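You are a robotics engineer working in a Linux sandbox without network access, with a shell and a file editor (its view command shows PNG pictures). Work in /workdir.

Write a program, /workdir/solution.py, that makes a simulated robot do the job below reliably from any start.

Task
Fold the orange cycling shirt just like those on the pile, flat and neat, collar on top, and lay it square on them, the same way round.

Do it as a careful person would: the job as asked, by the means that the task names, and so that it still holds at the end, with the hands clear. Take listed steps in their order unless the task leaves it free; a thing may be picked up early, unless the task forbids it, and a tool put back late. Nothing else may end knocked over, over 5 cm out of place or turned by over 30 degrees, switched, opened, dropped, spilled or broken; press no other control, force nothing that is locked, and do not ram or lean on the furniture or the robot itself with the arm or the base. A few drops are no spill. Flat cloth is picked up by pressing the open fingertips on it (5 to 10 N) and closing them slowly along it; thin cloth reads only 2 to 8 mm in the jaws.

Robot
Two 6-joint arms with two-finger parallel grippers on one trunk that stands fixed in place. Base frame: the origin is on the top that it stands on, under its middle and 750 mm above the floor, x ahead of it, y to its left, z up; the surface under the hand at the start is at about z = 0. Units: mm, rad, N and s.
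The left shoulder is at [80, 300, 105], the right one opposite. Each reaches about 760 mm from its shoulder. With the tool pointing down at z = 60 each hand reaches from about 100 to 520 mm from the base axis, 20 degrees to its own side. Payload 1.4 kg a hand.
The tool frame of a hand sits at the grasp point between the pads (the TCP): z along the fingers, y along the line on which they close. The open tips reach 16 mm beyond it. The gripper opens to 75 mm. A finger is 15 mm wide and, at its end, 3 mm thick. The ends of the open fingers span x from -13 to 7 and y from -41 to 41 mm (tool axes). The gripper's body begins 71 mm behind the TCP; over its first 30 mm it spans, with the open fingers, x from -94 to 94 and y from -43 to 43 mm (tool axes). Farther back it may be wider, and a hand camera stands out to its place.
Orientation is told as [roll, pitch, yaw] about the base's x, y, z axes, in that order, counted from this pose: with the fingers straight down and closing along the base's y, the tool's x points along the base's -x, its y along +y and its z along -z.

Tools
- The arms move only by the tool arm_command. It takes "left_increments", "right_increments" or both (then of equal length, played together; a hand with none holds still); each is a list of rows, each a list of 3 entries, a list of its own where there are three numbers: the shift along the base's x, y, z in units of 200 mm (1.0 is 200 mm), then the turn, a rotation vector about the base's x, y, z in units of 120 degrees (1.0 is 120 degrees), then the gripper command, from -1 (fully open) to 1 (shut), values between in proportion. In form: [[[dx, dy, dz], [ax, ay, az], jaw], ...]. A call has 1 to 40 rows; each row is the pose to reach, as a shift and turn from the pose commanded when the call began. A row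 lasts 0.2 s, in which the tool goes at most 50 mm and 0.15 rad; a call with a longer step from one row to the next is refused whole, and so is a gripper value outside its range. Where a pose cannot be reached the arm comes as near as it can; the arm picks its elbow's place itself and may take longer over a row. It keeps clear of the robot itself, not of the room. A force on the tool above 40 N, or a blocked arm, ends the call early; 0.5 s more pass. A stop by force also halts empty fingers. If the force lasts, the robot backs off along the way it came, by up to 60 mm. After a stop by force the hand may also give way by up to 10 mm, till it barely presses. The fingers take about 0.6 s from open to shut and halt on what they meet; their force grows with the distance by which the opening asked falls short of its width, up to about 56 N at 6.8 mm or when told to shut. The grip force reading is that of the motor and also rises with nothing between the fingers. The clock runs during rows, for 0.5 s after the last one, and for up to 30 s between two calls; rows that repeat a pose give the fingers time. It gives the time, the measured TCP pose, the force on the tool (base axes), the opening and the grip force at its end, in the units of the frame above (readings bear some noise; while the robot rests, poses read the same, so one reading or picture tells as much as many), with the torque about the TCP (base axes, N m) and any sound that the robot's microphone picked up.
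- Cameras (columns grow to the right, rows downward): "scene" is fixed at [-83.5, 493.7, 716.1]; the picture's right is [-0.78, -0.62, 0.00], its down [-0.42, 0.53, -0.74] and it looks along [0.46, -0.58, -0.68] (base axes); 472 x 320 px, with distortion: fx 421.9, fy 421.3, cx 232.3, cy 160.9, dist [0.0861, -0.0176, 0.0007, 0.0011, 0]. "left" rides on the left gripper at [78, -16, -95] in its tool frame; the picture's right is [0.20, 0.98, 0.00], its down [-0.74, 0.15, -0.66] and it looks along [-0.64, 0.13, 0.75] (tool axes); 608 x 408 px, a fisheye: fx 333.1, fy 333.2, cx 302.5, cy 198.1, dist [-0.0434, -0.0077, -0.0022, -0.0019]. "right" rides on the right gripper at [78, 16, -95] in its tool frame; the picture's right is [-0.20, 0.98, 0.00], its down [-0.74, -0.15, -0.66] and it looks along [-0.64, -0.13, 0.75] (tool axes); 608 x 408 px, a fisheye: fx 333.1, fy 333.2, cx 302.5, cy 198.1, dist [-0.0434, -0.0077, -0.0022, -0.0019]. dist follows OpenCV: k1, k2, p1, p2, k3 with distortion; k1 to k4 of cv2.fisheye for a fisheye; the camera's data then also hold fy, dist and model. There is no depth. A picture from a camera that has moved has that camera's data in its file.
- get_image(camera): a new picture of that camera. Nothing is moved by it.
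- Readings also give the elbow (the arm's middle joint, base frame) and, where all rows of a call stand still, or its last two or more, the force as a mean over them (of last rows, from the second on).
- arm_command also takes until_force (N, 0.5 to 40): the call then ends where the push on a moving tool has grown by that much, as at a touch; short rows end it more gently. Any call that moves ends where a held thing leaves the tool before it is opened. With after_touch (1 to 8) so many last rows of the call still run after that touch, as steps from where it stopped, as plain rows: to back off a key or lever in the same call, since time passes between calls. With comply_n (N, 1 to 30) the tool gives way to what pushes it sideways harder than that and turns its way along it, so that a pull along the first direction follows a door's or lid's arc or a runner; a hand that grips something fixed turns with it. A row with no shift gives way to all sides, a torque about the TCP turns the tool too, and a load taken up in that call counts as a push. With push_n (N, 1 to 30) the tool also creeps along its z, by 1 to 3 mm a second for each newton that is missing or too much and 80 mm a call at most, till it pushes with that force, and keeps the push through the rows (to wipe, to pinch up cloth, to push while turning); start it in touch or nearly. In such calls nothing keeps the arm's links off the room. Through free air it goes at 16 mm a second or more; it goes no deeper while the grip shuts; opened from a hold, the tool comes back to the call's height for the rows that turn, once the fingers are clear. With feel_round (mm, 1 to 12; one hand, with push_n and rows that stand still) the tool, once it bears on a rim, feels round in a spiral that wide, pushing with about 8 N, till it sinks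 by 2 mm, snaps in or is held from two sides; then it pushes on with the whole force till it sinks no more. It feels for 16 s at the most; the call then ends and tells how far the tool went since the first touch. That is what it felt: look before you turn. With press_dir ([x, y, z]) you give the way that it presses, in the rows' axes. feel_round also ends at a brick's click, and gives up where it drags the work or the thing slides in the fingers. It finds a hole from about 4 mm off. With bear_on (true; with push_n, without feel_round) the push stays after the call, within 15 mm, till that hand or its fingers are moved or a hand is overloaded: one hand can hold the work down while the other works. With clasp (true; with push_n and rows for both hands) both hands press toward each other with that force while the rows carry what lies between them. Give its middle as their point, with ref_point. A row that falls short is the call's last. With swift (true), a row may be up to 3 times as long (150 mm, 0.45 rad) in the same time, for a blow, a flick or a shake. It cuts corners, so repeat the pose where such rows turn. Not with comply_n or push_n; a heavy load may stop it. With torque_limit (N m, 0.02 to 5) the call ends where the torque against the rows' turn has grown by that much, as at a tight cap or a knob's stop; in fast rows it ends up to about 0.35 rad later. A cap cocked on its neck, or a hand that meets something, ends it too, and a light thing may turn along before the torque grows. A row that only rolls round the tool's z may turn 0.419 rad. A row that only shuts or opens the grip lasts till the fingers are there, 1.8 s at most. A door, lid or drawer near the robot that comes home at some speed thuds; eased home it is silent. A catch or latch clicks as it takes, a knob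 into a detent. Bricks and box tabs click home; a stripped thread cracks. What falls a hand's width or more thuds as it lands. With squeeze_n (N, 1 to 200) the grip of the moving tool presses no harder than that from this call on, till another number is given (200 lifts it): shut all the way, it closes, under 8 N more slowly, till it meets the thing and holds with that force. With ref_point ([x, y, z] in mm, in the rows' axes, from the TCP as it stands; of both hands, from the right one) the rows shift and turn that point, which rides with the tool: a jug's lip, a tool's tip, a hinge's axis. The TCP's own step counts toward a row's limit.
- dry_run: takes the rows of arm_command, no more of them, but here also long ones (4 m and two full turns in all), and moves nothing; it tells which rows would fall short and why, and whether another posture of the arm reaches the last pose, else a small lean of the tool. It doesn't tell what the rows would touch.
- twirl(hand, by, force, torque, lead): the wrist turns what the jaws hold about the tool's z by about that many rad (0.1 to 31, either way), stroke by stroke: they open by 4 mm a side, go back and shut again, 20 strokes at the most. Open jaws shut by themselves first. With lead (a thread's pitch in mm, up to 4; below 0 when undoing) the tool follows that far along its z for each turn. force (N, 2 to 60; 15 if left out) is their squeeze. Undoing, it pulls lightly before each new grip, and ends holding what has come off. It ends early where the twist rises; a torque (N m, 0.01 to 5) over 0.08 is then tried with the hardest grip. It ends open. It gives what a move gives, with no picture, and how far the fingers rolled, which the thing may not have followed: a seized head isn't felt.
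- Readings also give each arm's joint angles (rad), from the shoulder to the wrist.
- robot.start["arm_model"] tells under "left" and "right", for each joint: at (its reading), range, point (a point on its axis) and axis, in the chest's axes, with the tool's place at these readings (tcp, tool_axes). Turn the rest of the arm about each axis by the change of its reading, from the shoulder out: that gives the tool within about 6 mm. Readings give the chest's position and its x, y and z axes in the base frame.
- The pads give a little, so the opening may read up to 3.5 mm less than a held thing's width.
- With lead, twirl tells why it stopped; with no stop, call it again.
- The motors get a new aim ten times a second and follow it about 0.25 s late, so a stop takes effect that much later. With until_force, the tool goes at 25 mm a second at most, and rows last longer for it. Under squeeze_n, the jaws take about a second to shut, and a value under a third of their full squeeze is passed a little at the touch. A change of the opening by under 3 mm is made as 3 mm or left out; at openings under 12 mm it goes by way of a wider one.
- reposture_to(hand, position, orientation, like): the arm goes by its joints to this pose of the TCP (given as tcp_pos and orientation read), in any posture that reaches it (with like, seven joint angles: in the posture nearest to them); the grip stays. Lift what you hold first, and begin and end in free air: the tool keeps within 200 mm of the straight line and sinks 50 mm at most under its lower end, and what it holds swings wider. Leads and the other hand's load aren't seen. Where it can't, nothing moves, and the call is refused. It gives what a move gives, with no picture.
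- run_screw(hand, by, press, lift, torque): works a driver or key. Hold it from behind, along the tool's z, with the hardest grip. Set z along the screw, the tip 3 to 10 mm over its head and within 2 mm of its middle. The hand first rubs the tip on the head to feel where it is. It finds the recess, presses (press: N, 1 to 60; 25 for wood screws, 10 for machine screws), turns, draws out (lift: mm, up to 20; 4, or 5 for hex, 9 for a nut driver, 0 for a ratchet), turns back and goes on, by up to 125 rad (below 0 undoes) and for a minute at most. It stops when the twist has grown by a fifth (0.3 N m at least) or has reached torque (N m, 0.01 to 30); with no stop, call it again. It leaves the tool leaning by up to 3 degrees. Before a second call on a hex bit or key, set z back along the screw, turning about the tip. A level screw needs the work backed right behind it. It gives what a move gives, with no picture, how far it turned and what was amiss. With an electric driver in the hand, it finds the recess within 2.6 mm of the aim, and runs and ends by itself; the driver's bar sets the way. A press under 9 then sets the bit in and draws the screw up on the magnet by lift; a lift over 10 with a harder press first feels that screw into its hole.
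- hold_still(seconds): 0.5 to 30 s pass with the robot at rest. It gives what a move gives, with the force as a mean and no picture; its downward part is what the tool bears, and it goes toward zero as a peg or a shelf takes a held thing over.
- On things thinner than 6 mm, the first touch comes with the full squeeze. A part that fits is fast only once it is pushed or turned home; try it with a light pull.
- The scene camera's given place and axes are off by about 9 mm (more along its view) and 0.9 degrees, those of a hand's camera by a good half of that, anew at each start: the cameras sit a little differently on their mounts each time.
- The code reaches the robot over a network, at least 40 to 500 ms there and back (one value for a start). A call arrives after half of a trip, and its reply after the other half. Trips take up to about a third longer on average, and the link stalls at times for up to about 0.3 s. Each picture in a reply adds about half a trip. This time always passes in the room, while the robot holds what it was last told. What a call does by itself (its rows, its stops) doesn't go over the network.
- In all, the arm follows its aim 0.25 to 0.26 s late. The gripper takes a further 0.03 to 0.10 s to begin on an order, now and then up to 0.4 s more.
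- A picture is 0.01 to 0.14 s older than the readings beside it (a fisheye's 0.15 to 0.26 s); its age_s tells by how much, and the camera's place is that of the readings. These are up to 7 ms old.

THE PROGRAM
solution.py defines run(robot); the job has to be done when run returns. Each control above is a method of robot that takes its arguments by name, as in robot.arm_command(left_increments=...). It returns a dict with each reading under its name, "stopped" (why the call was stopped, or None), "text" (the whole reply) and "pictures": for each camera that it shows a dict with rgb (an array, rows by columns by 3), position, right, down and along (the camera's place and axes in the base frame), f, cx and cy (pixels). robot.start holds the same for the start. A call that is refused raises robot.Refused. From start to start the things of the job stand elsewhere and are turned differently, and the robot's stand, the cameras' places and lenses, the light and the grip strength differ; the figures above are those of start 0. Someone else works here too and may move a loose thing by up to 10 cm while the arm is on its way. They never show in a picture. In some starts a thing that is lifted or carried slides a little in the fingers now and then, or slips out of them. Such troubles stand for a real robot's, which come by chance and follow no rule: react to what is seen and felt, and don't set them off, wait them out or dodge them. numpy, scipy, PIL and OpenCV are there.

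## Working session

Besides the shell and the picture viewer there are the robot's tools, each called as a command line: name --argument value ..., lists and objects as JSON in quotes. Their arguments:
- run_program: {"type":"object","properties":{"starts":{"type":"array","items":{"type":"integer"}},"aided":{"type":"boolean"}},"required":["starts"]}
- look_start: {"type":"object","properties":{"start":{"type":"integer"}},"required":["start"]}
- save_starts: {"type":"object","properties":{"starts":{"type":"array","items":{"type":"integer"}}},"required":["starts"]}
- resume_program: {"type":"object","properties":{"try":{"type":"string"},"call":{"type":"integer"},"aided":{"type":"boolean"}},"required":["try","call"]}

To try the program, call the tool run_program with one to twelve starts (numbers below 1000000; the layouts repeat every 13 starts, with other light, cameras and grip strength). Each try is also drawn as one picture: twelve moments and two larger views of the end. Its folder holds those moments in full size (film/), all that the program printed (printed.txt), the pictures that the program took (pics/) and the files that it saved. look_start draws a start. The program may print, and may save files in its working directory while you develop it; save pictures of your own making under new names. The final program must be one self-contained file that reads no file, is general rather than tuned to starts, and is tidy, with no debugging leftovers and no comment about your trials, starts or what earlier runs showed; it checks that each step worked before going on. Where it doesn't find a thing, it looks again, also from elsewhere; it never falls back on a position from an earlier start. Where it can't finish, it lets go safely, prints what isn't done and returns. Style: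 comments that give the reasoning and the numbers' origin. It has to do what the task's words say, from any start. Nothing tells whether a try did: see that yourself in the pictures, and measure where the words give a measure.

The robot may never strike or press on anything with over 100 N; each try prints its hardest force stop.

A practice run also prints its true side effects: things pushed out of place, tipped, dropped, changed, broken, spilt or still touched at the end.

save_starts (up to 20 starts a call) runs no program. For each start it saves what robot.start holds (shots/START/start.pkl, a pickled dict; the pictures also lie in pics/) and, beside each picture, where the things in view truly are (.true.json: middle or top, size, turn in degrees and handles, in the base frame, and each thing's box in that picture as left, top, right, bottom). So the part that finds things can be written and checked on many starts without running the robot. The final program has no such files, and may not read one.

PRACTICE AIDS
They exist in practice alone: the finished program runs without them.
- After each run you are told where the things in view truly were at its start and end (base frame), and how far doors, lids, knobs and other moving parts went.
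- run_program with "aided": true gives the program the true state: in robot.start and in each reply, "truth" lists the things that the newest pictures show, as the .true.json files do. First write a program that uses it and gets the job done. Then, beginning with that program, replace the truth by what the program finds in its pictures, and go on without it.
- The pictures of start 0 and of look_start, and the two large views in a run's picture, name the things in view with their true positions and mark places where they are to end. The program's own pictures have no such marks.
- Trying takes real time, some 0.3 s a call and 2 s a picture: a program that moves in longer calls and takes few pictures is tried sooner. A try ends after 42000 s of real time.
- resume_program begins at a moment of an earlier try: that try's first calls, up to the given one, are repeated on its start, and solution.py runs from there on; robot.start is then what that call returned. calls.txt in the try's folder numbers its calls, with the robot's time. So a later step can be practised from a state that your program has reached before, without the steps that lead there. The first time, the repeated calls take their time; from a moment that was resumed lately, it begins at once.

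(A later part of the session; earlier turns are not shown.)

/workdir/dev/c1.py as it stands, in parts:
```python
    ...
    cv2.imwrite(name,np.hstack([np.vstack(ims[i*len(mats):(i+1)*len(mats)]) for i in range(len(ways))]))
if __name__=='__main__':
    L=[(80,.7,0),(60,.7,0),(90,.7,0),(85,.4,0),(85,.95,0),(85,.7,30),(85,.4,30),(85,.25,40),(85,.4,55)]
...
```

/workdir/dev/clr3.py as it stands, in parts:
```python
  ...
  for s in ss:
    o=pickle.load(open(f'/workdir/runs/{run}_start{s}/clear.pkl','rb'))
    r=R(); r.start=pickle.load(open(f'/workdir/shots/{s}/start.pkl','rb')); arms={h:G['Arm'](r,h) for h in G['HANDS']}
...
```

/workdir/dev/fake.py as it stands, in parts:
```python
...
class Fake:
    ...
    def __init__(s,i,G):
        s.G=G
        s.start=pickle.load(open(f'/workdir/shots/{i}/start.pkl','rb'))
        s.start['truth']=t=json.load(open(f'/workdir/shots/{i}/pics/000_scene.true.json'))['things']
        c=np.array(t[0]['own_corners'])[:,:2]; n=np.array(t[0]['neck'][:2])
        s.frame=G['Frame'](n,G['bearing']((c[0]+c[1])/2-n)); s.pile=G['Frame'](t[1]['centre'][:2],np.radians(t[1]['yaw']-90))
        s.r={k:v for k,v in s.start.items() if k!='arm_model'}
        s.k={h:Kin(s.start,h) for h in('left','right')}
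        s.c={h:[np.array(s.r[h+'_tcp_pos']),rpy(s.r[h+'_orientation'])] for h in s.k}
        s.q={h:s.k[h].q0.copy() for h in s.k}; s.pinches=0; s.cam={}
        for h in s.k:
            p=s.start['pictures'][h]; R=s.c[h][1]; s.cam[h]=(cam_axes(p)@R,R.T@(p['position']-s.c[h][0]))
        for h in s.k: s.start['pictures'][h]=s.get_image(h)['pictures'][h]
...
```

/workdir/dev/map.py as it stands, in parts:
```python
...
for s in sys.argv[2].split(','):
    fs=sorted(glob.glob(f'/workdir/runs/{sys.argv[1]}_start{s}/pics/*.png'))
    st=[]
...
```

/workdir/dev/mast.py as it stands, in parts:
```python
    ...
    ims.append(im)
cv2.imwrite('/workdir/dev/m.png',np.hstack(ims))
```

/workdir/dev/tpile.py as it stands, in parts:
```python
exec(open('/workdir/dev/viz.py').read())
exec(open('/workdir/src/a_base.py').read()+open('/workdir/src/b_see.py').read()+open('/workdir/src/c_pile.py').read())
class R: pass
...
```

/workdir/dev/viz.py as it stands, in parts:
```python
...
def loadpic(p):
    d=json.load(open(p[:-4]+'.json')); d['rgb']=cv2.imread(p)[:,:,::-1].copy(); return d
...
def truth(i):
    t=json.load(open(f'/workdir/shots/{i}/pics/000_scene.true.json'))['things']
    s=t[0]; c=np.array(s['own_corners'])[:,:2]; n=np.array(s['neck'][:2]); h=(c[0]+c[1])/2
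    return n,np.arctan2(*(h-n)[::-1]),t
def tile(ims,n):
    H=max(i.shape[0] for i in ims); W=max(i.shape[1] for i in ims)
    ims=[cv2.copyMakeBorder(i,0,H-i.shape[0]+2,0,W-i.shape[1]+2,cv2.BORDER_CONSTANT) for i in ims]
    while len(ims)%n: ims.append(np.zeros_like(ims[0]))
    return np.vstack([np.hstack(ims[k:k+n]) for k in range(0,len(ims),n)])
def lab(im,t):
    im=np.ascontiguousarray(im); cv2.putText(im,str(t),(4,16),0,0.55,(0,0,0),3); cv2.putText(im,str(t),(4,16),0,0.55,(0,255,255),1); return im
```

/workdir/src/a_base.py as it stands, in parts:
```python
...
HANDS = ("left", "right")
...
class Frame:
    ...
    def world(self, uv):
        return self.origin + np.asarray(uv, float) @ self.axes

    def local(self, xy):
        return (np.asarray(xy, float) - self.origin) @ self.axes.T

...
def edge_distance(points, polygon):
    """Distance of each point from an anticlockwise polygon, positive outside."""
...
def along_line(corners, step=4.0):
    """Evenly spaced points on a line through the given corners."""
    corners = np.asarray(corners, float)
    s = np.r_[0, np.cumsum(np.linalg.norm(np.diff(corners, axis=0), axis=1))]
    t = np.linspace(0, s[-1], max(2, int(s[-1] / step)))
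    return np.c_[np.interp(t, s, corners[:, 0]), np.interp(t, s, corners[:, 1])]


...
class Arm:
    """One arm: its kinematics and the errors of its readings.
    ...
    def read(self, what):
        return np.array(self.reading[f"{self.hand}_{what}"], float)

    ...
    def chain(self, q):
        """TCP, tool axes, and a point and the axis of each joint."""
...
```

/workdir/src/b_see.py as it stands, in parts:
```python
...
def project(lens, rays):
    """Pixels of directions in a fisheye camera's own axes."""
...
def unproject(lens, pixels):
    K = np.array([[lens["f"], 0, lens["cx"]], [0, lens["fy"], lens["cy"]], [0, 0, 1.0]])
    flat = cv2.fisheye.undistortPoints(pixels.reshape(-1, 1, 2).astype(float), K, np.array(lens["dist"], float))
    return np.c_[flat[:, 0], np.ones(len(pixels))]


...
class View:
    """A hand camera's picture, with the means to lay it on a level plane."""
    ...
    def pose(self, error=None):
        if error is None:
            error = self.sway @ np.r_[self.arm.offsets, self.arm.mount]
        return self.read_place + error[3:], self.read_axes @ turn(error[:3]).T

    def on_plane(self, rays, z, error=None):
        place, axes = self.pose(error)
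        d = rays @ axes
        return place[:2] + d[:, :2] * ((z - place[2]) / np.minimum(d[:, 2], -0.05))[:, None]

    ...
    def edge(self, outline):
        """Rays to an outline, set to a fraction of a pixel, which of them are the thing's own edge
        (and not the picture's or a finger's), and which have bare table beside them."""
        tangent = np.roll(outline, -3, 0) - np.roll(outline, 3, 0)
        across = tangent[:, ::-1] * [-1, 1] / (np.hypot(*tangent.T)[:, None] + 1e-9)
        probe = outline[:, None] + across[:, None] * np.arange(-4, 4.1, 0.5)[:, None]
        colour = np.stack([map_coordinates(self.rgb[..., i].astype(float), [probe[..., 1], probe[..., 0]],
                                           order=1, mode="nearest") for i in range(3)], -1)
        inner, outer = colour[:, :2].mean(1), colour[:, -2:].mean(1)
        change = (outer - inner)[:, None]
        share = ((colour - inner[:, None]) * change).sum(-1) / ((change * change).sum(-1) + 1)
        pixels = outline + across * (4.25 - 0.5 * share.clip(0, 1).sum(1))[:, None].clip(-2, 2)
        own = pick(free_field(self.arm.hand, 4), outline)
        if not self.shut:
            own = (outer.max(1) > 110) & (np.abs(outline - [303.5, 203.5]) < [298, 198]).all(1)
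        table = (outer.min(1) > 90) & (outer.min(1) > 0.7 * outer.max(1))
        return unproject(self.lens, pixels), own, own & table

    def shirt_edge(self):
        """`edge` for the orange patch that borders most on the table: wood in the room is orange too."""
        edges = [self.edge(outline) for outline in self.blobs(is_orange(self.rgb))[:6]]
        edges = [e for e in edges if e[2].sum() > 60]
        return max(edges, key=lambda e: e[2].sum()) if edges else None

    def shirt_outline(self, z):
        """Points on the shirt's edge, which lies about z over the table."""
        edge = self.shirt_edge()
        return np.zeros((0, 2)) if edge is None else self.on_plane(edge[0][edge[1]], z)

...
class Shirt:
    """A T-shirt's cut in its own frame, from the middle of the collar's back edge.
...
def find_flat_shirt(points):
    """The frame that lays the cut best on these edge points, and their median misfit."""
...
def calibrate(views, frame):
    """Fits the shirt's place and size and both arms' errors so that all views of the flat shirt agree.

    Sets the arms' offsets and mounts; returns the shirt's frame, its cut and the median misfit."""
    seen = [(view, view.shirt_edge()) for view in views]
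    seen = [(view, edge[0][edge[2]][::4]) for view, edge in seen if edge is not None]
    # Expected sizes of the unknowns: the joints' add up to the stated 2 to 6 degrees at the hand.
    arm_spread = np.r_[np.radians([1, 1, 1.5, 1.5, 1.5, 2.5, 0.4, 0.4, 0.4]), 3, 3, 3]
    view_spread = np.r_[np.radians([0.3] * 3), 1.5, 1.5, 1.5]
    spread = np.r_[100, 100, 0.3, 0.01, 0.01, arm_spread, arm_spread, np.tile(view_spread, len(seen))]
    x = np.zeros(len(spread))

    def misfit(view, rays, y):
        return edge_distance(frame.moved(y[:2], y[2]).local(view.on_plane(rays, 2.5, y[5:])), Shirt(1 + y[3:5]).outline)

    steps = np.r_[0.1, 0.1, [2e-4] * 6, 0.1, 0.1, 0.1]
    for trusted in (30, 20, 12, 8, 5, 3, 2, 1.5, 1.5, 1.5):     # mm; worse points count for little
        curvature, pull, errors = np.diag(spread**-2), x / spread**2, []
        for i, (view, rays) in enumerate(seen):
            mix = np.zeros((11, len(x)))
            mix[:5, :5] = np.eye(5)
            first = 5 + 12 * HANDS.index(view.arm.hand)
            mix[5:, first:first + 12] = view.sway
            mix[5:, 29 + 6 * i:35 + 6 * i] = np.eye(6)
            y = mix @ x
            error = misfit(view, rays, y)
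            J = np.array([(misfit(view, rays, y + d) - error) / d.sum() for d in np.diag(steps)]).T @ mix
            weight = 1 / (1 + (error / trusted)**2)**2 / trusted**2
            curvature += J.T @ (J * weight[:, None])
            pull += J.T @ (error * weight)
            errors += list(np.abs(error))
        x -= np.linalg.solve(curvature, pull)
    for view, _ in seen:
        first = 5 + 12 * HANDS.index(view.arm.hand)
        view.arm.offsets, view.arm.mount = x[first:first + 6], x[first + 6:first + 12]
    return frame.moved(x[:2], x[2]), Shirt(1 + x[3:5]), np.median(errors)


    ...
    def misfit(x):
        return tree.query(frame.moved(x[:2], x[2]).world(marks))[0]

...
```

```bash
cd /workdir; cat runs/016_start6/pics/003_right.json | head -50 | tr -d ' \n'; echo; head -30 runs/016_start6/calls.txt | cut -c1-150; cat dev/viz.py | head -30; cat dev/tcal.py
```

```text
{"position":[319.1,-238.9,556.7],"right":[0.5009,-0.63,0.5934],"down":[-0.7663,-0.6416,-0.0343],"along":[0.4024,-0.4375,-0.8041],"f":333.1,"cx":302.5,"cy":198.1,"fy":333.2,"dist":[-0.0434,-0.0077,-0.0022,-0.0019],"model":"fisheye","age_s":0.21}
1 1.4 s arm_command
2 3.9 s arm_command
3 4.4 s get_image
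4 7.5 s arm_command
5 7.8 s get_image
6 10.3 s arm_command
7 10.7 s get_image
8 13.3 s arm_command
9 15.8 s arm_command
10 16.2 s get_image
11 18.6 s arm_command
12 19.1 s get_image
13 21.4 s arm_command
14 21.8 s get_image
15 25.1 s arm_command
16 25.5 s get_image
17 29.0 s arm_command
18 29.4 s get_image
19 34.2 s arm_command
20 35.9 s arm_command
21 37.3 s arm_command
22 37.6 s get_image
23 39.3 s arm_command
24 40.9 s arm_command
25 44.8 s arm_command
26 46.4 s arm_command
27 48.1 s arm_command
28 49.5 s arm_command
29 51.4 s arm_command
30 53.3 s arm_command
exec(open('/workdir/dev/lib.py').read())
import json,glob,os,sys
def loadpic(p):
    d=json.load(open(p[:-4]+'.json')); d['rgb']=cv2.imread(p)[:,:,::-1].copy(); return d
def top(pic,o,ang,ur=(-80,520),vr=(-320,320),z=3,res=1.0,grid=True):
    """rows: along the axis (down the picture), columns: left direction (to the right)"""
    a=np.array([np.cos(ang),np.sin(ang),0]); l=np.array([-a[1],a[0],0])
    U,V=np.meshgrid(np.arange(ur[0],ur[1],res),np.arange(vr[0],vr[1],res),indexing='ij')
    P=v3(o,z)+U[...,None]*a+V[...,None]*l
    uv=project0(pic,P).astype(np.float32)
    im=cv2.remap(pic['rgb'][:,:,::-1],uv[...,0],uv[...,1],cv2.INTER_CUBIC)
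    if grid:
        for u in range(-100,900,50):
            for v in range(-600,601,50):
                cv2.circle(im,(int((v-vr[0])/res),int((u-ur[0])/res)),2 if (u%100==0 and v%100==0) else 1,(255,0,0) if u and v else (0,160,0),-1)
    return im
def truth(i):
    t=json.load(open(f'/workdir/shots/{i}/pics/000_scene.true.json'))['things']
    s=t[0]; c=np.array(s['own_corners'])[:,:2]; n=np.array(s['neck'][:2]); h=(c[0]+c[1])/2
    return n,np.arctan2(*(h-n)[::-1]),t
def tile(ims,n):
    H=max(i.shape[0] for i in ims); W=max(i.shape[1] for i in ims)
    ims=[cv2.copyMakeBorder(i,0,H-i.shape[0]+2,0,W-i.shape[1]+2,cv2.BORDER_CONSTANT) for i in ims]
    while len(ims)%n: ims.append(np.zeros_like(ims[0]))
    return np.vstack([np.hstack(ims[k:k+n]) for k in range(0,len(ims),n)])
def lab(im,t):
    im=np.ascontiguousarray(im); cv2.putText(im,str(t),(4,16),0,0.55,(0,0,0),3); cv2.putText(im,str(t),(4,16),0,0.55,(0,255,255),1); return im
exec(open('/workdir/dev/viz.py').read())
exec(open('/workdir/src/a_base.py').read()+open('/workdir/src/b_see.py').read())
class R: pass
for i in (0,2,4,6,9,11):
    out,tr,am=pickle.load(open(f'runs/005_start{i}/views.pkl','rb'))
    r=R(); r.start=pickle.load(open(f'shots/{i}/start.pkl','rb'))
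    arms={h:Arm(r,h) for h in HANDS}
    views=[View(r.start['pictures'][h],arms[h]) for h in HANDS]; tags=['s','s']; fe=[]
    for h,tag,q,p,Rr,pic in out:
        a=arms[h]; a.reading=dict(a.reading); a.reading[h+'_joint angles']=np.insert(q,2,0); a.opening=0
        fe.append(np.linalg.norm(a.chain(q)[0]-p))
        if tag in('top','top3','low'): views.append(View(pic,a)); tags.append(tag)
    t=time.time()
    f,m=find_flat_shirt(views[2].shirt_outline(2.5))
    f2,s,m2=calibrate(views,f)
    n,ang,_=truth(i)
    print(i,'fk err %.1f'%max(fe),np.round(f.origin-n),'%.1f %.1f |'%(np.degrees(f.angle-ang),m),np.round(f2.origin-n),'%.1f'%np.degrees(f2.angle-ang),np.round(s.corner),'%.2f'%m2,[np.round(np.degrees(a.offsets),1).tolist() for a in arms.values()],'%.1fs'%(time.time()-t))
```

```bash
cd /workdir; cat > dev/recal.py <<'E'
"""Replays the calibration of a run from its saved pictures."""
exec(open('/workdir/dev/viz.py').read())
exec(open('/workdir/src/a_base.py').read()+open('/workdir/src/b_see.py').read()+open('/workdir/src/c_pile.py').read())
class R: pass
def survey_views(run,n=8):
    d=f'/workdir/runs/{run}'; i=int(run.split('start')[1])%13
    r=R(); r.start=pickle.load(open(f'/workdir/shots/{i}/start.pkl','rb'))
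    for h in HANDS: r.start['pictures'][h]=loadpic(f'{d}/pics/000_{h}.png')
    for h in HANDS:
        for k in ('position','right','down','along'): r.start['pictures'][h][k]=np.array(r.start['pictures'][h][k])
    arms={h:Arm(r,h) for h in HANDS}
    views=[View(r.start['pictures'][h],arms[h]) for h in HANDS]
    mv=pickle.load(open(d+'/moves.pkl','rb'))
    for p in sorted(glob.glob(d+'/pics/*.png'))[3:n+1]:
        pic=loadpic(p); h=p.split('_')[-1][:-4]; a=arms[h]
        def err(m):
            pl,T=a.chain(m['q'])[:2]; return np.linalg.norm(pl+T@a.camera-pic['position'])+100*np.linalg.norm(T@a.camera_axes[2]-pic['along'])
        m=min([m for m in mv if m['hand']==h],key=err)
        a.reading=dict(a.reading); a.reading[h+'_joint angles']=np.insert(m['q'],2,0); a.opening=0
        views.append(View(pic,a))
    return views,arms
if __name__=='__main__':
  ims=[]
  for run in sys.argv[1:]:
    views,arms=survey_views(run)
    f,m=find_flat_shirt(views[2].shirt_outline(2.5)); f2,s,m2=calibrate(views,f)
    print(run,np.round(f.origin),'%.1f %.1f'%(np.degrees(f.angle),m),np.round(f2.origin),'%.1f %.2f'%(np.degrees(f2.angle),m2))
    for v in views:
        e=v.shirt_edge(); im=v.rgb[:,:,::-1].copy()
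        if e is not None:
            d=edge_distance(f2.local(v.on_plane(e[0][e[2]],2.5)),s.outline); print('  ',v.arm.hand,len(d),np.round(np.percentile(np.abs(d),[50,90]),1))
            for p in project(v.lens,e[0][e[2]]): cv2.circle(im,tuple(int(x) for x in p),1,(255,0,0),-1)
        c,A=v.pose(); P=f2.world(along_line(s.outline,6))
        for p in project(v.lens,(np.c_[P,np.full(len(P),2.5)]-c)@A.T): cv2.circle(im,tuple(int(x) for x in p),1,(0,255,0),-1)
        ims.append(cv2.resize(im,None,fx=.62,fy=.62,interpolation=cv2.INTER_AREA))
  cv2.imwrite('/workdir/dev/m.png',tile(ims,4))
E
python3 dev/recal.py 016_start6 016_start11; python3 - <<'E'
import subprocess
print(subprocess.run('cp dev/m.png dev/m2.png; python3 dev/recal.py 015_start6',shell=True,capture_output=True,text=True,cwd='/workdir').stdout)
E
```

```text
016_start6 [ 290. -319.] 28.2 3.6 [ 289. -344.] 28.8 3.84
   right 801 [15.5 21.8]
   right 753 [0.9 3.4]
   right 696 [12.9 19. ]
   right 758 [ 3.7 13.2]
   left 558 [11328.1 12853.6]
   left 373 [ 4.5 14.9]
   left 587 [2.6 6.3]
016_start11 [ 264. -351.] 36.0 1.0 [ 269. -362.] 36.3 1.02
   right 724 [2.5 3.2]
   right 789 [3.4 5.6]
   right 704 [2.  4.7]
   right 759 [2.8 4.8]
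   left 631 [37.2 88.6]
   left 484 [20.5 53. ]
   left 713 [37.7 79.3]
015_start6 [ 290. -321.] 28.0 3.4 [ 298. -367.] 29.9 0.43
   right 801 [0.9 1.7]
   right 761 [0.5 1.3]
   right 699 [1.2 2.8]
   right 764 [1.2 3.4]
   left 551 [11290.5 12790. ]
   left 361 [1.7 4.7]
   left 587 [1.5 2.8]
```

View /workdir/dev/m2.png

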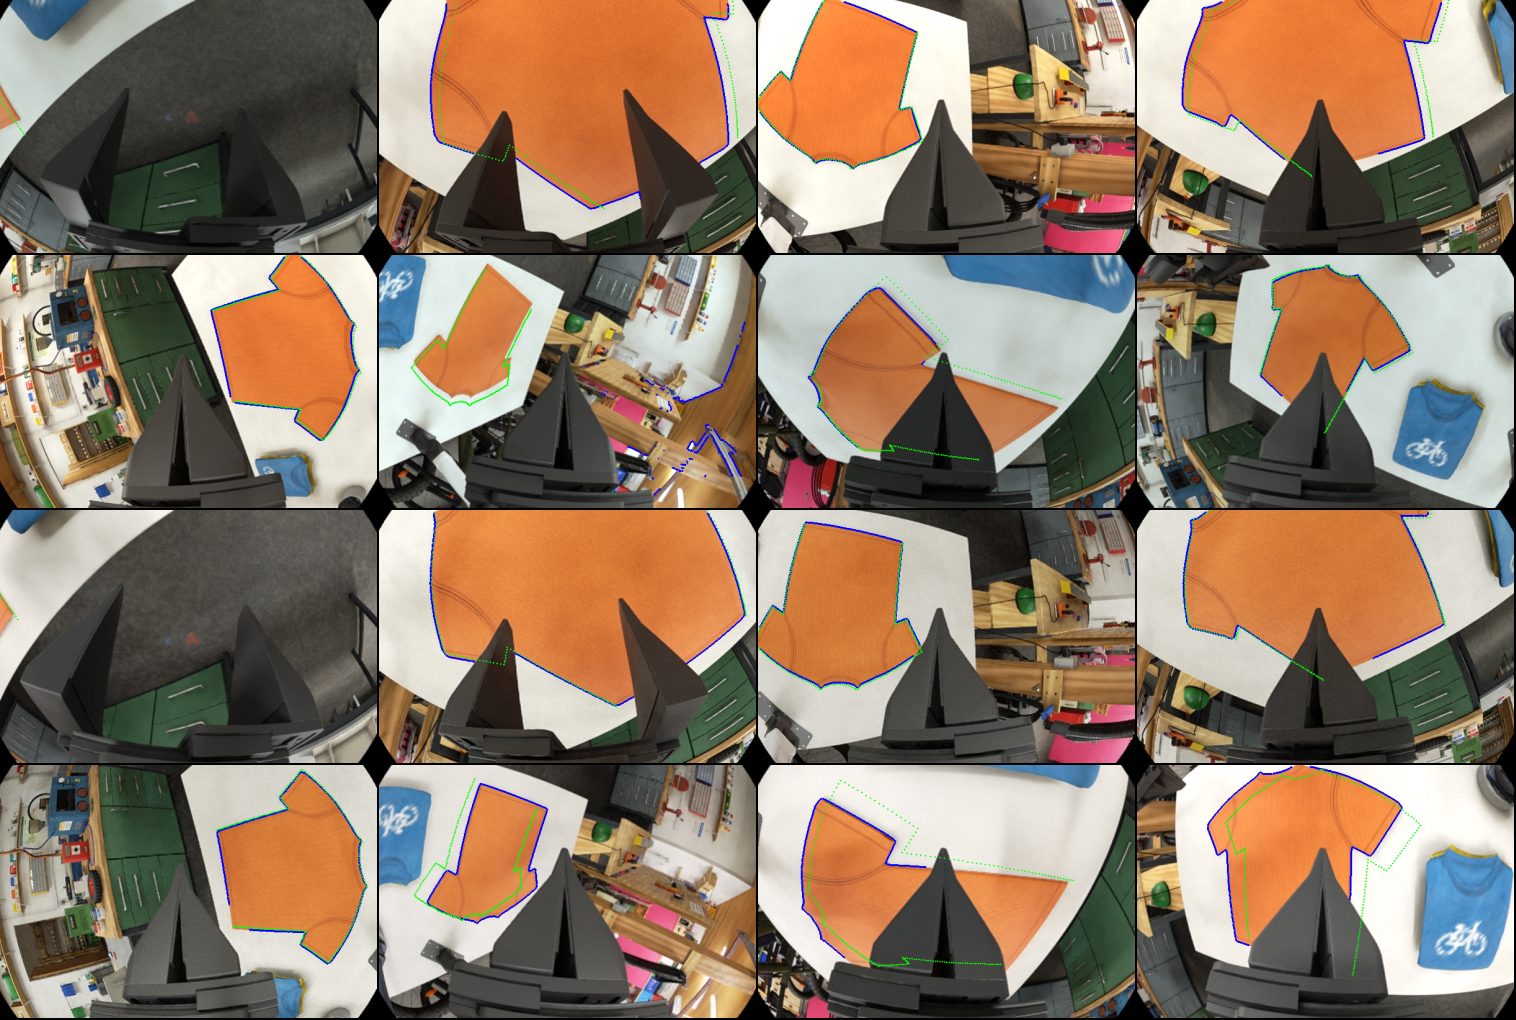

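```bash
cd /workdir; mkdir -p old/src16; cp src/*.py old/src16/; python3 - <<'E'
import re
p='src/b_see.py'; s=open(p).read()
s=s.replace('''        table = (outer.min(1) > 90) & (outer.min(1) > 0.7 * outer.max(1))
        return unproject(self.lens, pixels), own, own & table
''','''        rays = unproject(self.lens, pixels)
        near = np.linalg.norm(self.on_plane(rays, 0) - [300, 0], axis=1) < 800
        return rays, own, own & near & (outer.min(1) > 90) & (outer.min(1) > 0.7 * outer.max(1))
''')
s=s.replace('''    for trusted in (30, 20, 12, 8, 5, 3, 2, 1.5, 1.5, 1.5):     # mm; worse points count for little
''','''    for noise in (12, 8, 6, 5, 4, 3, 3, 2, 2, 1.5, 1.5, 1.5):       # mm
''')
s=s.replace('''            weight = 1 / (1 + (error / trusted)**2)**2 / trusted**2
''','''            # Points far worse than most of their view count for little.
            errors.append(np.median(np.abs(error)))
            trusted = max(noise, 2.5 * errors[-1])
            weight = 1 / (1 + (error / trusted)**2)**2 / max(noise, 0.3 * trusted)**2
''')
s=s.replace('''            errors += list(np.abs(error))
''','')
s=s.replace("Shirt(1 + x[3:5]), np.median(errors)","Shirt(1 + x[3:5]), max(errors)")
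s=s.replace("returns the shirt's frame, its cut and the median misfit.","returns the shirt's frame, its cut and the worst view's misfit.")
open(p,'w').write(s)
E
cat > dev/recal_all.py <<'E'
exec(open('/workdir/dev/recal.py').read().split("if __name__")[0])
for d in sorted(glob.glob(sys.argv[1])):
    run=d.split('/')[-1]; views,arms=survey_views(run); t=time.process_time()
    f,m=find_flat_shirt(views[2].shirt_outline(2.5)); f2,s,m2=calibrate(views,f)
    n,ang,_=truth(int(run.split('start')[1])%13)
    print(run,'first',np.round(f.origin-n),'%.1f'%m,'cal',np.round(f2.origin-n),'%.1f worst %.2f'%(np.degrees(f2.angle-ang),m2),np.round(s.corner),'%.1fs'%(time.process_time()-t))
E
(python3 dev/recal_all.py 'runs/016_start*' > /tmp/a1 2>&1 &  python3 dev/recal_all.py 'runs/015_start*' > /tmp/a2 2>&1; wait); cat /tmp/a1 /tmp/a2
```

```text
016_start0 first [ -5. -16.] 3.3 cal [ 9. -0.] 0.1 worst 0.29 [435. 166.] 1.5s
016_start1 first [ -1. -31.] 5.7 cal [-5.  2.] -1.8 worst 0.43 [434. 166.] 1.3s
016_start10 first [31. -3.] 8.5 cal [-9. -5.] -2.0 worst 0.53 [434. 165.] 0.9s
016_start11 first [-9. 27.] 1.0 cal [8. 6.] 1.7 worst 0.53 [435. 166.] 0.9s
016_start12 first [ 11. -30.] 2.3 cal [4. 1.] 1.0 worst 0.47 [432. 165.] 1.3s
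016_start2 first [15. -8.] 3.4 cal [ 1. -1.] -0.0 worst 0.29 [435. 167.] 1.7s
016_start3 first [ 10. -38.] 5.2 cal [3. 3.] -0.1 worst 0.36 [435. 167.] 1.1s
016_start4 first [17. -9.] 3.8 cal [-5. -1.] -0.8 worst 0.48 [434. 166.] 1.5s
016_start5 first [16.  4.] 1.7 cal [ 2. -2.] -1.1 worst 0.38 [432. 165.] 1.5s
016_start6 first [-3. 46.] 3.6 cal [ 3. -5.] -1.0 worst 0.48 [435. 166.] 1.2s
016_start8 first [18. 17.] 2.1 cal [ 5. -3.] 0.6 worst 0.29 [435. 166.] 1.4s
016_start9 first [ 33. -43.] 14.1 cal [-2. -3.] 1.8 worst 0.33 [437. 167.] 1.4s
015_start0 first [ -4. -16.] 3.1 cal [ 9. -1.] 0.1 worst 0.26 [435. 167.] 1.4s
015_start1 first [ -1. -31.] 5.7 cal [-5.  3.] -1.8 worst 0.37 [434. 167.] 1.4s
015_start10 first [31. -2.] 8.8 cal [-8. -4.] -1.8 worst 0.50 [434. 165.] 1.1s
015_start12 first [ 11. -29.] 2.4 cal [4. 2.] 1.0 worst 0.46 [432. 165.] 1.6s
015_start2 first [16. -8.] 3.4 cal [ 1. -1.] -0.1 worst 0.28 [435. 167.] 1.3s
015_start3 first [ 11. -38.] 5.0 cal [3. 3.] -0.1 worst 0.34 [435. 167.] 1.6s
015_start4 first [17. -9.] 3.9 cal [-5. -0.] -0.7 worst 0.48 [433. 166.] 1.4s
015_start5 first [17.  4.] 1.8 cal [ 2. -1.] -1.2 worst 0.39 [432. 165.] 1.5s
015_start6 first [-3. 44.] 3.4 cal [ 6. -2.] -0.5 worst 0.45 [436. 166.] 1.2s
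015_start7 first [ -2. -38.] 4.8 cal [1. 3.] 1.3 worst 0.29 [435. 167.] 1.4s
015_start8 first [17. 17.] 2.1 cal [ 5. -2.] 0.6 worst 0.31 [435. 166.] 1.1s
015_start9 first [ 34. -44.] 13.4 cal [-2. -2.] 1.8 worst 0.39 [437. 167.] 1.2s
```

```bash
cd /workdir; for s in 0 2 3 9; do echo "--- $s"; awk '/^STRIP/{p=1} /^PACKET/{exit} p' runs/016_start$s/log.txt | cut -c1-135 | grep -vE " sw|^==" | sed 's/q \[.*\]//' | awk '!/PLANDETAIL/ || (++n==1 || n==3 || n==7|| n==9)' | cut -c1-110; done
```

```text
--- 0
STRIP [89.12 15.  ] -5.69 [414.04  -9.44] -0.03 72.97 40
  PLANDETAIL [510.  37.   2.] [ 493. -108.    2.] sep 147 gap 37 12 14  -1/ 15 cam 0.1  17/  0 cam 1.0 [0.5 1.
  PLANDETAIL [551.  42.  22.] [ 534. -103.   22.] sep 146 gap 35 12 14 -10/ 20 cam-0.1  11/ 10 cam 1.0 [0.4 1.
  PLANDETAIL [255.  72.  74.] [240. -74.  74.] sep 146 gap 34 12 14   1/-16 cam-0.0  14/-18 cam 0.9 [0.7 0.5 1
  PLANDETAIL [190.  78.  18.] [176. -67.  18.] sep 146 gap 35 12 14   4/-12 cam-0.0  16/-21 cam 0.9 [0.9 0.3 1
PLAN lr 24.3
 t=83.8 l n=2 tip [505.  40.  58.] err [-5.  3.  1.] lean 20 hd 80 F [-7.2  4.8 -2.7] gap 30.0    
 t=83.8 r n=2 tip [ 493. -111.   67.] err [ 0. -3. 10.] lean 18 hd -9 F [-3.1 -0.7  0.2] gap 30.0    
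INPLACE left 110 [ 2.28 -4.86] 2.34
INPLACE right 104 [-8.62  3.19] 1.29
 t=86.1 l n=1 tip [511.  34.  36.] err [-5.  4.  2.] lean 19 hd 80 F [-8.1  5.3 -1.8] gap 30.0    
 t=86.1 r n=1 tip [ 482. -104.   31.] err [-3. -1. -3.] lean 22 hd -9 F [ 5.3  1.3 -0.8] gap 30.0    
 t=87.5 l n=3 tip [516.  29.   8.] err [-1. -0.  7.] lean 18 hd 79 F [-7.   4.  -0.8] gap 30.0    
 t=87.5 r n=3 tip [ 485. -103.    9.] err [ 0. -0.  7.] lean 23 hd -9 F [-3.1  0.2  0.5] gap 30.0    
 t=91.8 l n=18 tip [514.  25.   4.] err [ 20. -16.  39.] lean 17 hd 79 F [ 3.1 -3.4 11.3] gap 2.2    
 t=91.8 r n=18 tip [ 485. -105.    3.] err [25. 19. 40.] lean 22 hd -10 F [-0.4  0.1 10.6] gap 2.2    
 t=93.8 l n=6 tip [514.  29.  17.] err [-2. -0. -8.] lean 18 hd 80 F [-5.1  2.3 -2.2] gap 2.0    
 t=93.8 r n=6 tip [ 483. -103.   18.] err [-1. -1. -8.] lean 22 hd -9 F [ 5.1  0.9 -1.9] gap 2.2    
GAP fold_in_half 2.0 2.2
 t=96.0 l n=4 tip [555.  36.  20.] err [-3.  2. -2.] lean 24 hd 85 F [-6.1  1.9 -1.5] gap 2.0    
 t=96.0 r n=4 tip [519. -98.  22.] err [-5. -2.  1.] lean 15 hd -7 F [-4.5 -0.5 -0.2] gap 2.0    
 t=98.9 l n=11 tip [257.  71.  72.] err [ 2. -1. -1.] lean 16 hd 84 F [ 5.5 -2.3  0.4] gap 2.0    
 t=98.9 r n=11 tip [246. -74.  70.] err [ 6. -0. -3.] lean 22 hd 8 F [3.5 0.2 0.5] gap 2.0    
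INPLACE left 28 [1.9  1.67] 0.88
INPLACE right 79 [-25.47   6.25] 1.18
 t=102.5 l n=6 tip [183.  80.  17.] err [ 2. -2. -0.] lean 14 hd 84 F [ 3.1 -2.7  1.1] gap 2.0    
 t=102.5 r n=6 tip [167. -62.  17.] err [ 6.  0. -1.] lean 26 hd 18 F [2.7 0.5 0.6] gap 2.0    
 t=105.2 l n=4 tip [165. 106.  29.] err [-3.  0. -2.] lean 16 hd 84 F [-0.3  1.1 -2.1] gap 18.4    
 t=105.2 r n=4 tip [133. -63.  28.] err [-1. -3. -4.] lean 27 hd 24 F [ 0.5 -0.7 -1.2] gap 17.8    
 t=107.0 l n=4 tip [170. 125. 121.] err [-2. -1.  1.] lean 10 hd 85 F [-0.6 -0.6 -0.5] gap 18.4    
 t=107.0 r n=4 tip [128. -81. 118.] err [-1. -0. -2.] lean 27 hd 24 F [-0.2  0.4 -0.9] gap 17.8    
PILE [347. 449.] 334.0 220.0 177.0 42.0
--- 2
STRIP [73.12  2.89] -1.75 [414.42   2.5 ] 0.0 67.03 50
  PLANDETAIL [491.  60.   2.] [489. -75.   2.] sep 135 gap 37 11 14 -14/ -0 cam 1.0  17/  1 cam 1.0 [ 0.5  0.9
  PLANDETAIL [541.  56.  22.] [539. -78.  22.] sep 134 gap 35 11 14 -15/ 10 cam 1.0  14/  6 cam 1.0 [ 0.5  0.9
  PLANDETAIL [239.  65.  74.] [236. -69.  74.] sep 134 gap 34 13 14  -7/ -6 cam 1.0  13/-32 cam 1.0 [ 0.9  0.2
  PLANDETAIL [173.  67.  18.] [169. -67.  18.] sep 134 gap 34 13 14 -11/  1 cam 1.0  12/-27 cam 0.9 [ 1.1 -0. 
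PLAN lr 24.6
 t=93.9 l n=2 tip [490.  59.  66.] err [-0. -1.  9.] lean 18 hd -4 F [-2.3  1.3  0.2] gap 30.0    
 t=93.9 r n=2 tip [491. -77.  66.] err [ 2. -3.  9.] lean 19 hd -5 F [-2.2 -0.5 -0.5] gap 30.0    
INPLACE left 117 [-4.87 -4.17] 0.88
INPLACE right 100 [-4.78  4.73] 1.31
 t=97.4 l n=1 tip [486.  58.  33.] err [-0.  1. -2.] lean 17 hd -5 F [ 5.2 -2.5  0.9] gap 30.0    
 t=97.4 r n=1 tip [487. -72.  39.] err [ 4. -4.  5.] lean 20 hd -5 F [4.2 0.1 0.7] gap 30.0    
 t=99.2 l n=3 tip [489.  56.   9.] err [ 2. -1.  8.] lean 18 hd -5 F [ 2.7 -2.5  4. ] gap 30.0    
 t=99.2 r n=3 tip [487. -69.  10.] err [ 4. -1.  9.] lean 21 hd -5 F [-1.4 -1.8  2. ] gap 30.0    
 t=104.0 l n=18 tip [480.  58.   6.] err [ 11. -11.  35.] lean 17 hd -5 F [-1.   0.6  9.3] gap 2.8    
 t=104.0 r n=18 tip [479. -71.   6.] err [18. 19. 43.] lean 20 hd -5 F [-0.5 -0.2  8.4] gap 3.2    
 t=106.3 l n=6 tip [483.  56.  21.] err [-3. -1. -5.] lean 17 hd -5 F [ 6.5 -3.9  0.2] gap 2.8    
 t=106.3 r n=6 tip [480. -69.  18.] err [-2. -1. -8.] lean 21 hd -5 F [ 0.9  0.8 -0.6] gap 3.2    
GAP fold_in_half 2.8 3.2
 t=109.7 l n=4 tip [531.  51.  24.] err [-5. -2.  3.] lean 19 hd -3 F [-1.   0.2 -1. ] gap 2.8    
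 t=109.7 r n=4 tip [530. -69.  27.] err [-2.  2.  5.] lean 17 hd -4 F [-4.  -0.5  0. ] gap 3.2    
 t=113.3 l n=12 tip [243.  61.  74.] err [ 4. -3. -0.] lean 10 hd -3 F [ 1.9 -1.3  1. ] gap 2.8    
 t=113.3 r n=12 tip [239. -69.  70.] err [ 3.  1. -4.] lean 34 hd 4 F [1.4 1.2 0.9] gap 3.2    
INPLACE left 84 [-16.72  -7.71] 0.71
INPLACE right 60 [-21.62  -5.08] 1.02
 t=119.7 l n=6 tip [160.  53.  21.] err [ 4. -6.  2.] lean 15 hd -1 F [ 1.6 -2.9  1.3] gap 2.8    
 t=119.7 r n=6 tip [154. -68.  21.] err [6. 5. 3.] lean 29 hd 18 F [ 1.2 -1.   1.1] gap 3.2    
 t=124.1 l n=4 tip [128.  62.  28.] err [-1.  1. -4.] lean 16 hd -2 F [ 1.3  0.4 -1.6] gap 18.4    
 t=124.1 r n=4 tip [119. -73.  29.] err [-1. -1. -3.] lean 30 hd 23 F [ 0.  -1.1 -2. ] gap 18.0    
 t=126.2 l n=4 tip [129.  76. 117.] err [-1. -0. -3.] lean 21 hd -2 F [-0.2 -1.9 -0.3] gap 18.4    
 t=126.2 r n=4 tip [116. -89. 117.] err [-3. -1. -2.] lean 29 hd 23 F [-1.8  0.7 -1.1] gap 18.0    
PILE [320. 485.] 31.8 220.0 177.0 42.0
--- 3
STRIP [94.69  5.66] 2.7 [415.56  -3.26] -0.02 75.21 20
  PLANDETAIL [518.  98.   2.] [520. -53.   2.] sep 151 gap 37 14 12 -13/  1 cam-1.0   2/ 15 cam-0.1 [0.3 0.8 1
  PLANDETAIL [538. 102.  22.] [540. -49.  22.] sep 151 gap 35 14 12 -10/  7 cam-1.0   8/ 18 cam 0.0 [0.3 0.8 1
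  PLANDETAIL [232.  88.  74.] [238. -63.  74.] sep 151 gap 34 14 12 -13/-16 cam-1.0  -2/-17 cam 0.0 [0.5 0.  2
  PLANDETAIL [165.  84.  18.] [172. -66.  18.] sep 151 gap 35 14 12 -17/-20 cam-0.9  -4/-11 cam 0.0 [ 0.6 -0.1
PLAN lr 23.0
 t=82.2 l n=2 tip [520.  97.  63.] err [ 2. -1.  6.] lean 15 hd -172 F [0.2 0.2 1. ] gap 30.0    
 t=82.2 r n=2 tip [525. -56.  66.] err [ 5. -3. 10.] lean 21 hd 95 F [-5.4 -4.1 -1.8] gap 30.0    
INPLACE left 98 [-1.69  1.37] 1.34
INPLACE right 72 [-0.05  5.2 ] 0.73
 t=84.7 l n=1 tip [515. 100.  31.] err [ 0. -1. -3.] lean 15 hd -172 F [ 1.8 -1.   0.4] gap 30.0    
 t=84.7 r n=1 tip [521. -48.  42.] err [ 5. -4.  8.] lean 18 hd 95 F [-6.7 -4.2 -1.4] gap 30.0    
 t=86.1 l n=3 tip [518.  98.  10.] err [ 3. -3.  9.] lean 16 hd -172 F [ 0.6 -0.5  2.7] gap 30.0    
 t=86.1 r n=3 tip [519. -47.   9.] err [ 3. -1.  8.] lean 17 hd 95 F [2.  0.8 1.4] gap 30.0    
 t=90.4 l n=17 tip [507. 100.   4.] err [ 15. -20.  39.] lean 15 hd -172 F [ 0.8 -1.3  8.4] gap 2.4    
 t=90.4 r n=17 tip [516. -44.   4.] err [21. 12. 37.] lean 16 hd 95 F [ 5.7  3.5 10.3] gap 3.6    
 t=92.5 l n=5 tip [512.  99.  21.] err [-2. -1. -6.] lean 15 hd -172 F [ 4.6 -0.6  0.8] gap 2.4    
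 t=92.5 r n=5 tip [514. -47.  16.] err [ -1.  -1. -10.] lean 16 hd 95 F [ 2.6  1.3 -0.5] gap 3.6    
GAP fold_in_half 2.4 3.6
 t=94.5 l n=2 tip [531. 105.  23.] err [-3.  0.  1.] lean 13 hd -176 F [-5.1  1.2  0.5] gap 2.4    
 t=94.5 r n=2 tip [536. -41.  24.] err [ 0. -1.  2.] lean 20 hd 92 F [-8.1 -2.9 -0.6] gap 3.6    
 t=97.7 l n=12 tip [236.  87.  74.] err [ 4. -0. -0.] lean 20 hd 172 F [ 2.7 -0.3 -0.2] gap 2.4    
 t=97.7 r n=12 tip [238. -61.  73.] err [ 0.  1. -1.] lean 17 hd 92 F [ 0.  -1.7 -2. ] gap 3.6    
INPLACE left 80 [-12.96   9.29] 0.91
INPLACE right 33 [0.25 6.42] 1.14
 t=101.7 l n=5 tip [161.  91.  20.] err [ 6. -2.  2.] lean 26 hd 167 F [-0.4  0.2  0.7] gap 2.4    
 t=101.7 r n=5 tip [172. -56.  19.] err [4. 3. 1.] lean 11 hd 92 F [3.5 3.  1.6] gap 3.6    
 t=104.8 l n=4 tip [129.  93.  29.] err [ 0.  1. -3.] lean 27 hd 162 F [ 0.5  0.6 -1.3] gap 18.0    
 t=104.8 r n=4 tip [154. -83.  28.] err [-1. -2. -4.] lean 13 hd 93 F [-0.8 -0.7 -1.3] gap 18.3    
 t=106.7 l n=4 tip [124. 115. 119.] err [-1.  1. -2.] lean 27 hd 160 F [-1.2 -1.  -2. ] gap 18.0    
 t=106.7 r n=4 tip [ 156. -104.  116.] err [-2. -0. -3.] lean 10 hd 93 F [-0.5 -0.3 -1.7] gap 18.3    
PILE [300. 469.] 333.1 219.0 177.0 42.0
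--- 9
STRIP [91.88 53.9 ] -2.44 [417.67   2.05] 0.0 67.44 50
  PLANDETAIL [518. 106.   2.] [515. -30.   2.] sep 136 gap 37 11 12 -19/ -0 cam 0.9   1/ 17 cam 0.0 [ 0.4  0.9
  PLANDETAIL [568. 101.  22.] [565. -34.  22.] sep 135 gap 38 11 12  -9/ 13 cam 1.0  11/ 23 cam 0.1 [ 0.4  1. 
  PLANDETAIL [265. 114.  74.] [260. -21.  74.] sep 135 gap 34 9 8 -13/-12 cam 1.0   9/-19 cam-0.0 [ 0.7  0.2  
  PLANDETAIL [199. 117.  18.] [193. -18.  18.] sep 135 gap 34 9 8 -15/ -3 cam 1.0   9/-14 cam-0.0 [ 0.9 -0.1  
PLAN lr 27.9
 t=77.2 l n=2 tip [520. 109.  66.] err [1. 3. 9.] lean 23 hd -1 F [ 0.  -0.1  2.1] gap 29.9    
 t=77.2 r n=2 tip [513. -31.  65.] err [-2. -0.  8.] lean 23 hd 89 F [2.5 1.8 2.1] gap 29.9    
INPLACE left 118 [-13.04  -0.02] 0.91
INPLACE right 108 [-4.56  8.97] 1.88
 t=79.1 l n=1 tip [505. 107.  30.] err [ 2.  4. -4.] lean 24 hd -2 F [ 8.1 -1.9  0.5] gap 29.9    
 t=79.1 r n=1 tip [511. -25.  40.] err [-1. -4.  6.] lean 21 hd 88 F [-3.8 -2.8  0.3] gap 29.9    
 t=80.4 l n=3 tip [505. 106.   6.] err [2. 3. 5.] lean 24 hd -3 F [ 3.9 -1.5  2.8] gap 29.9    
 t=80.4 r n=3 tip [512. -20.  10.] err [0. 1. 9.] lean 18 hd 88 F [-0.7 -0.3  1.2] gap 29.9    
 t=84.6 l n=17 tip [496. 108.   4.] err [10. -8. 36.] lean 24 hd -3 F [0.1 1.  9.6] gap 2.9    
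 t=84.6 r n=17 tip [508. -23.   4.] err [19. 10. 37.] lean 17 hd 88 F [-0.3 -0.4  8.9] gap 3.4    
 t=86.4 l n=5 tip [499. 105.  16.] err [ -4.   2. -10.] lean 25 hd -2 F [-3.8  0.  -1.5] gap 2.7    
 t=86.4 r n=5 tip [510. -21.  19.] err [-1. -0. -6.] lean 18 hd 88 F [5.6 3.2 1.2] gap 3.4    
GAP fold_in_half 2.7 3.4
 t=88.7 l n=5 tip [552. 100.  27.] err [-1.  2.  5.] lean 14 hd -3 F [ 1.8 -0.9  0.9] gap 2.7    
 t=88.7 r n=5 tip [560. -24.  28.] err [-2.  1.  6.] lean 26 hd 87 F [-7.4 -3.3 -1.2] gap 3.4    
 t=91.8 l n=12 tip [269. 114.  74.] err [ 4. -1. -1.] lean 17 hd -3 F [ 4.  -2.7  1.5] gap 2.7    
 t=91.8 r n=12 tip [263. -24.  73.] err [ 2. -4. -2.] lean 21 hd 87 F [2.6 2.  1.7] gap 3.4    
INPLACE left 37 [-14.67  37.73] 0.99
INPLACE right 33 [ 5.89 33.5 ] 1.07
 t=94.9 l n=5 tip [204. 117.  19.] err [ 5. -0.  1.] lean 15 hd -3 F [ 2.2 -1.4  0.9] gap 2.7    
 t=94.9 r n=5 tip [196. -17.  18.] err [ 3.  1. -1.] lean 18 hd 87 F [3.1 2.5 0.1] gap 3.4    
 t=97.3 l n=4 tip [172. 121.  28.] err [ 0.  3. -3.] lean 15 hd -3 F [ 0.9  0.1 -1.2] gap 17.9    
 t=97.3 r n=4 tip [175. -41.  28.] err [-2. -2. -3.] lean 18 hd 87 F [ 2.8  0.4 -1.3] gap 17.9    
 t=99.0 l n=4 tip [169. 138. 116.] err [-2.  0. -4.] lean 15 hd -3 F [-0.3  0.9 -1.4] gap 17.9    
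 t=99.0 r n=4 tip [177. -60. 116.] err [-1. -1. -4.] lean 17 hd 87 F [ 0.1  0.4 -0.6] gap 17.9    
PILE [322. 409.] 358.4 220.0 180.0 42.0
```

```bash
cd /workdir; python3 - <<'E'
exec(open('/workdir/dev/viz.py').read())
ims=[]
for s in (2,8,0,3):
    d=f'/workdir/runs/016_start{s}/'
    for p in ('lay_apexl','lay_apexr','lay_apexS','lay_laidS'):
        f=sorted(glob.glob(d+f'v*{p}.jpg'))[0]; im=cv2.imread(f)
        im=cv2.resize(im,(456,306),interpolation=cv2.INTER_AREA) if p[-1]!='S' else cv2.resize(im[20:220,90:390],(456,306),interpolation=cv2.INTER_CUBIC)
        ims.append(lab(im,f'{s} {p}'))
cv2.imwrite('dev/m.png',tile(ims,4))
E
```

```text
(no output)
```

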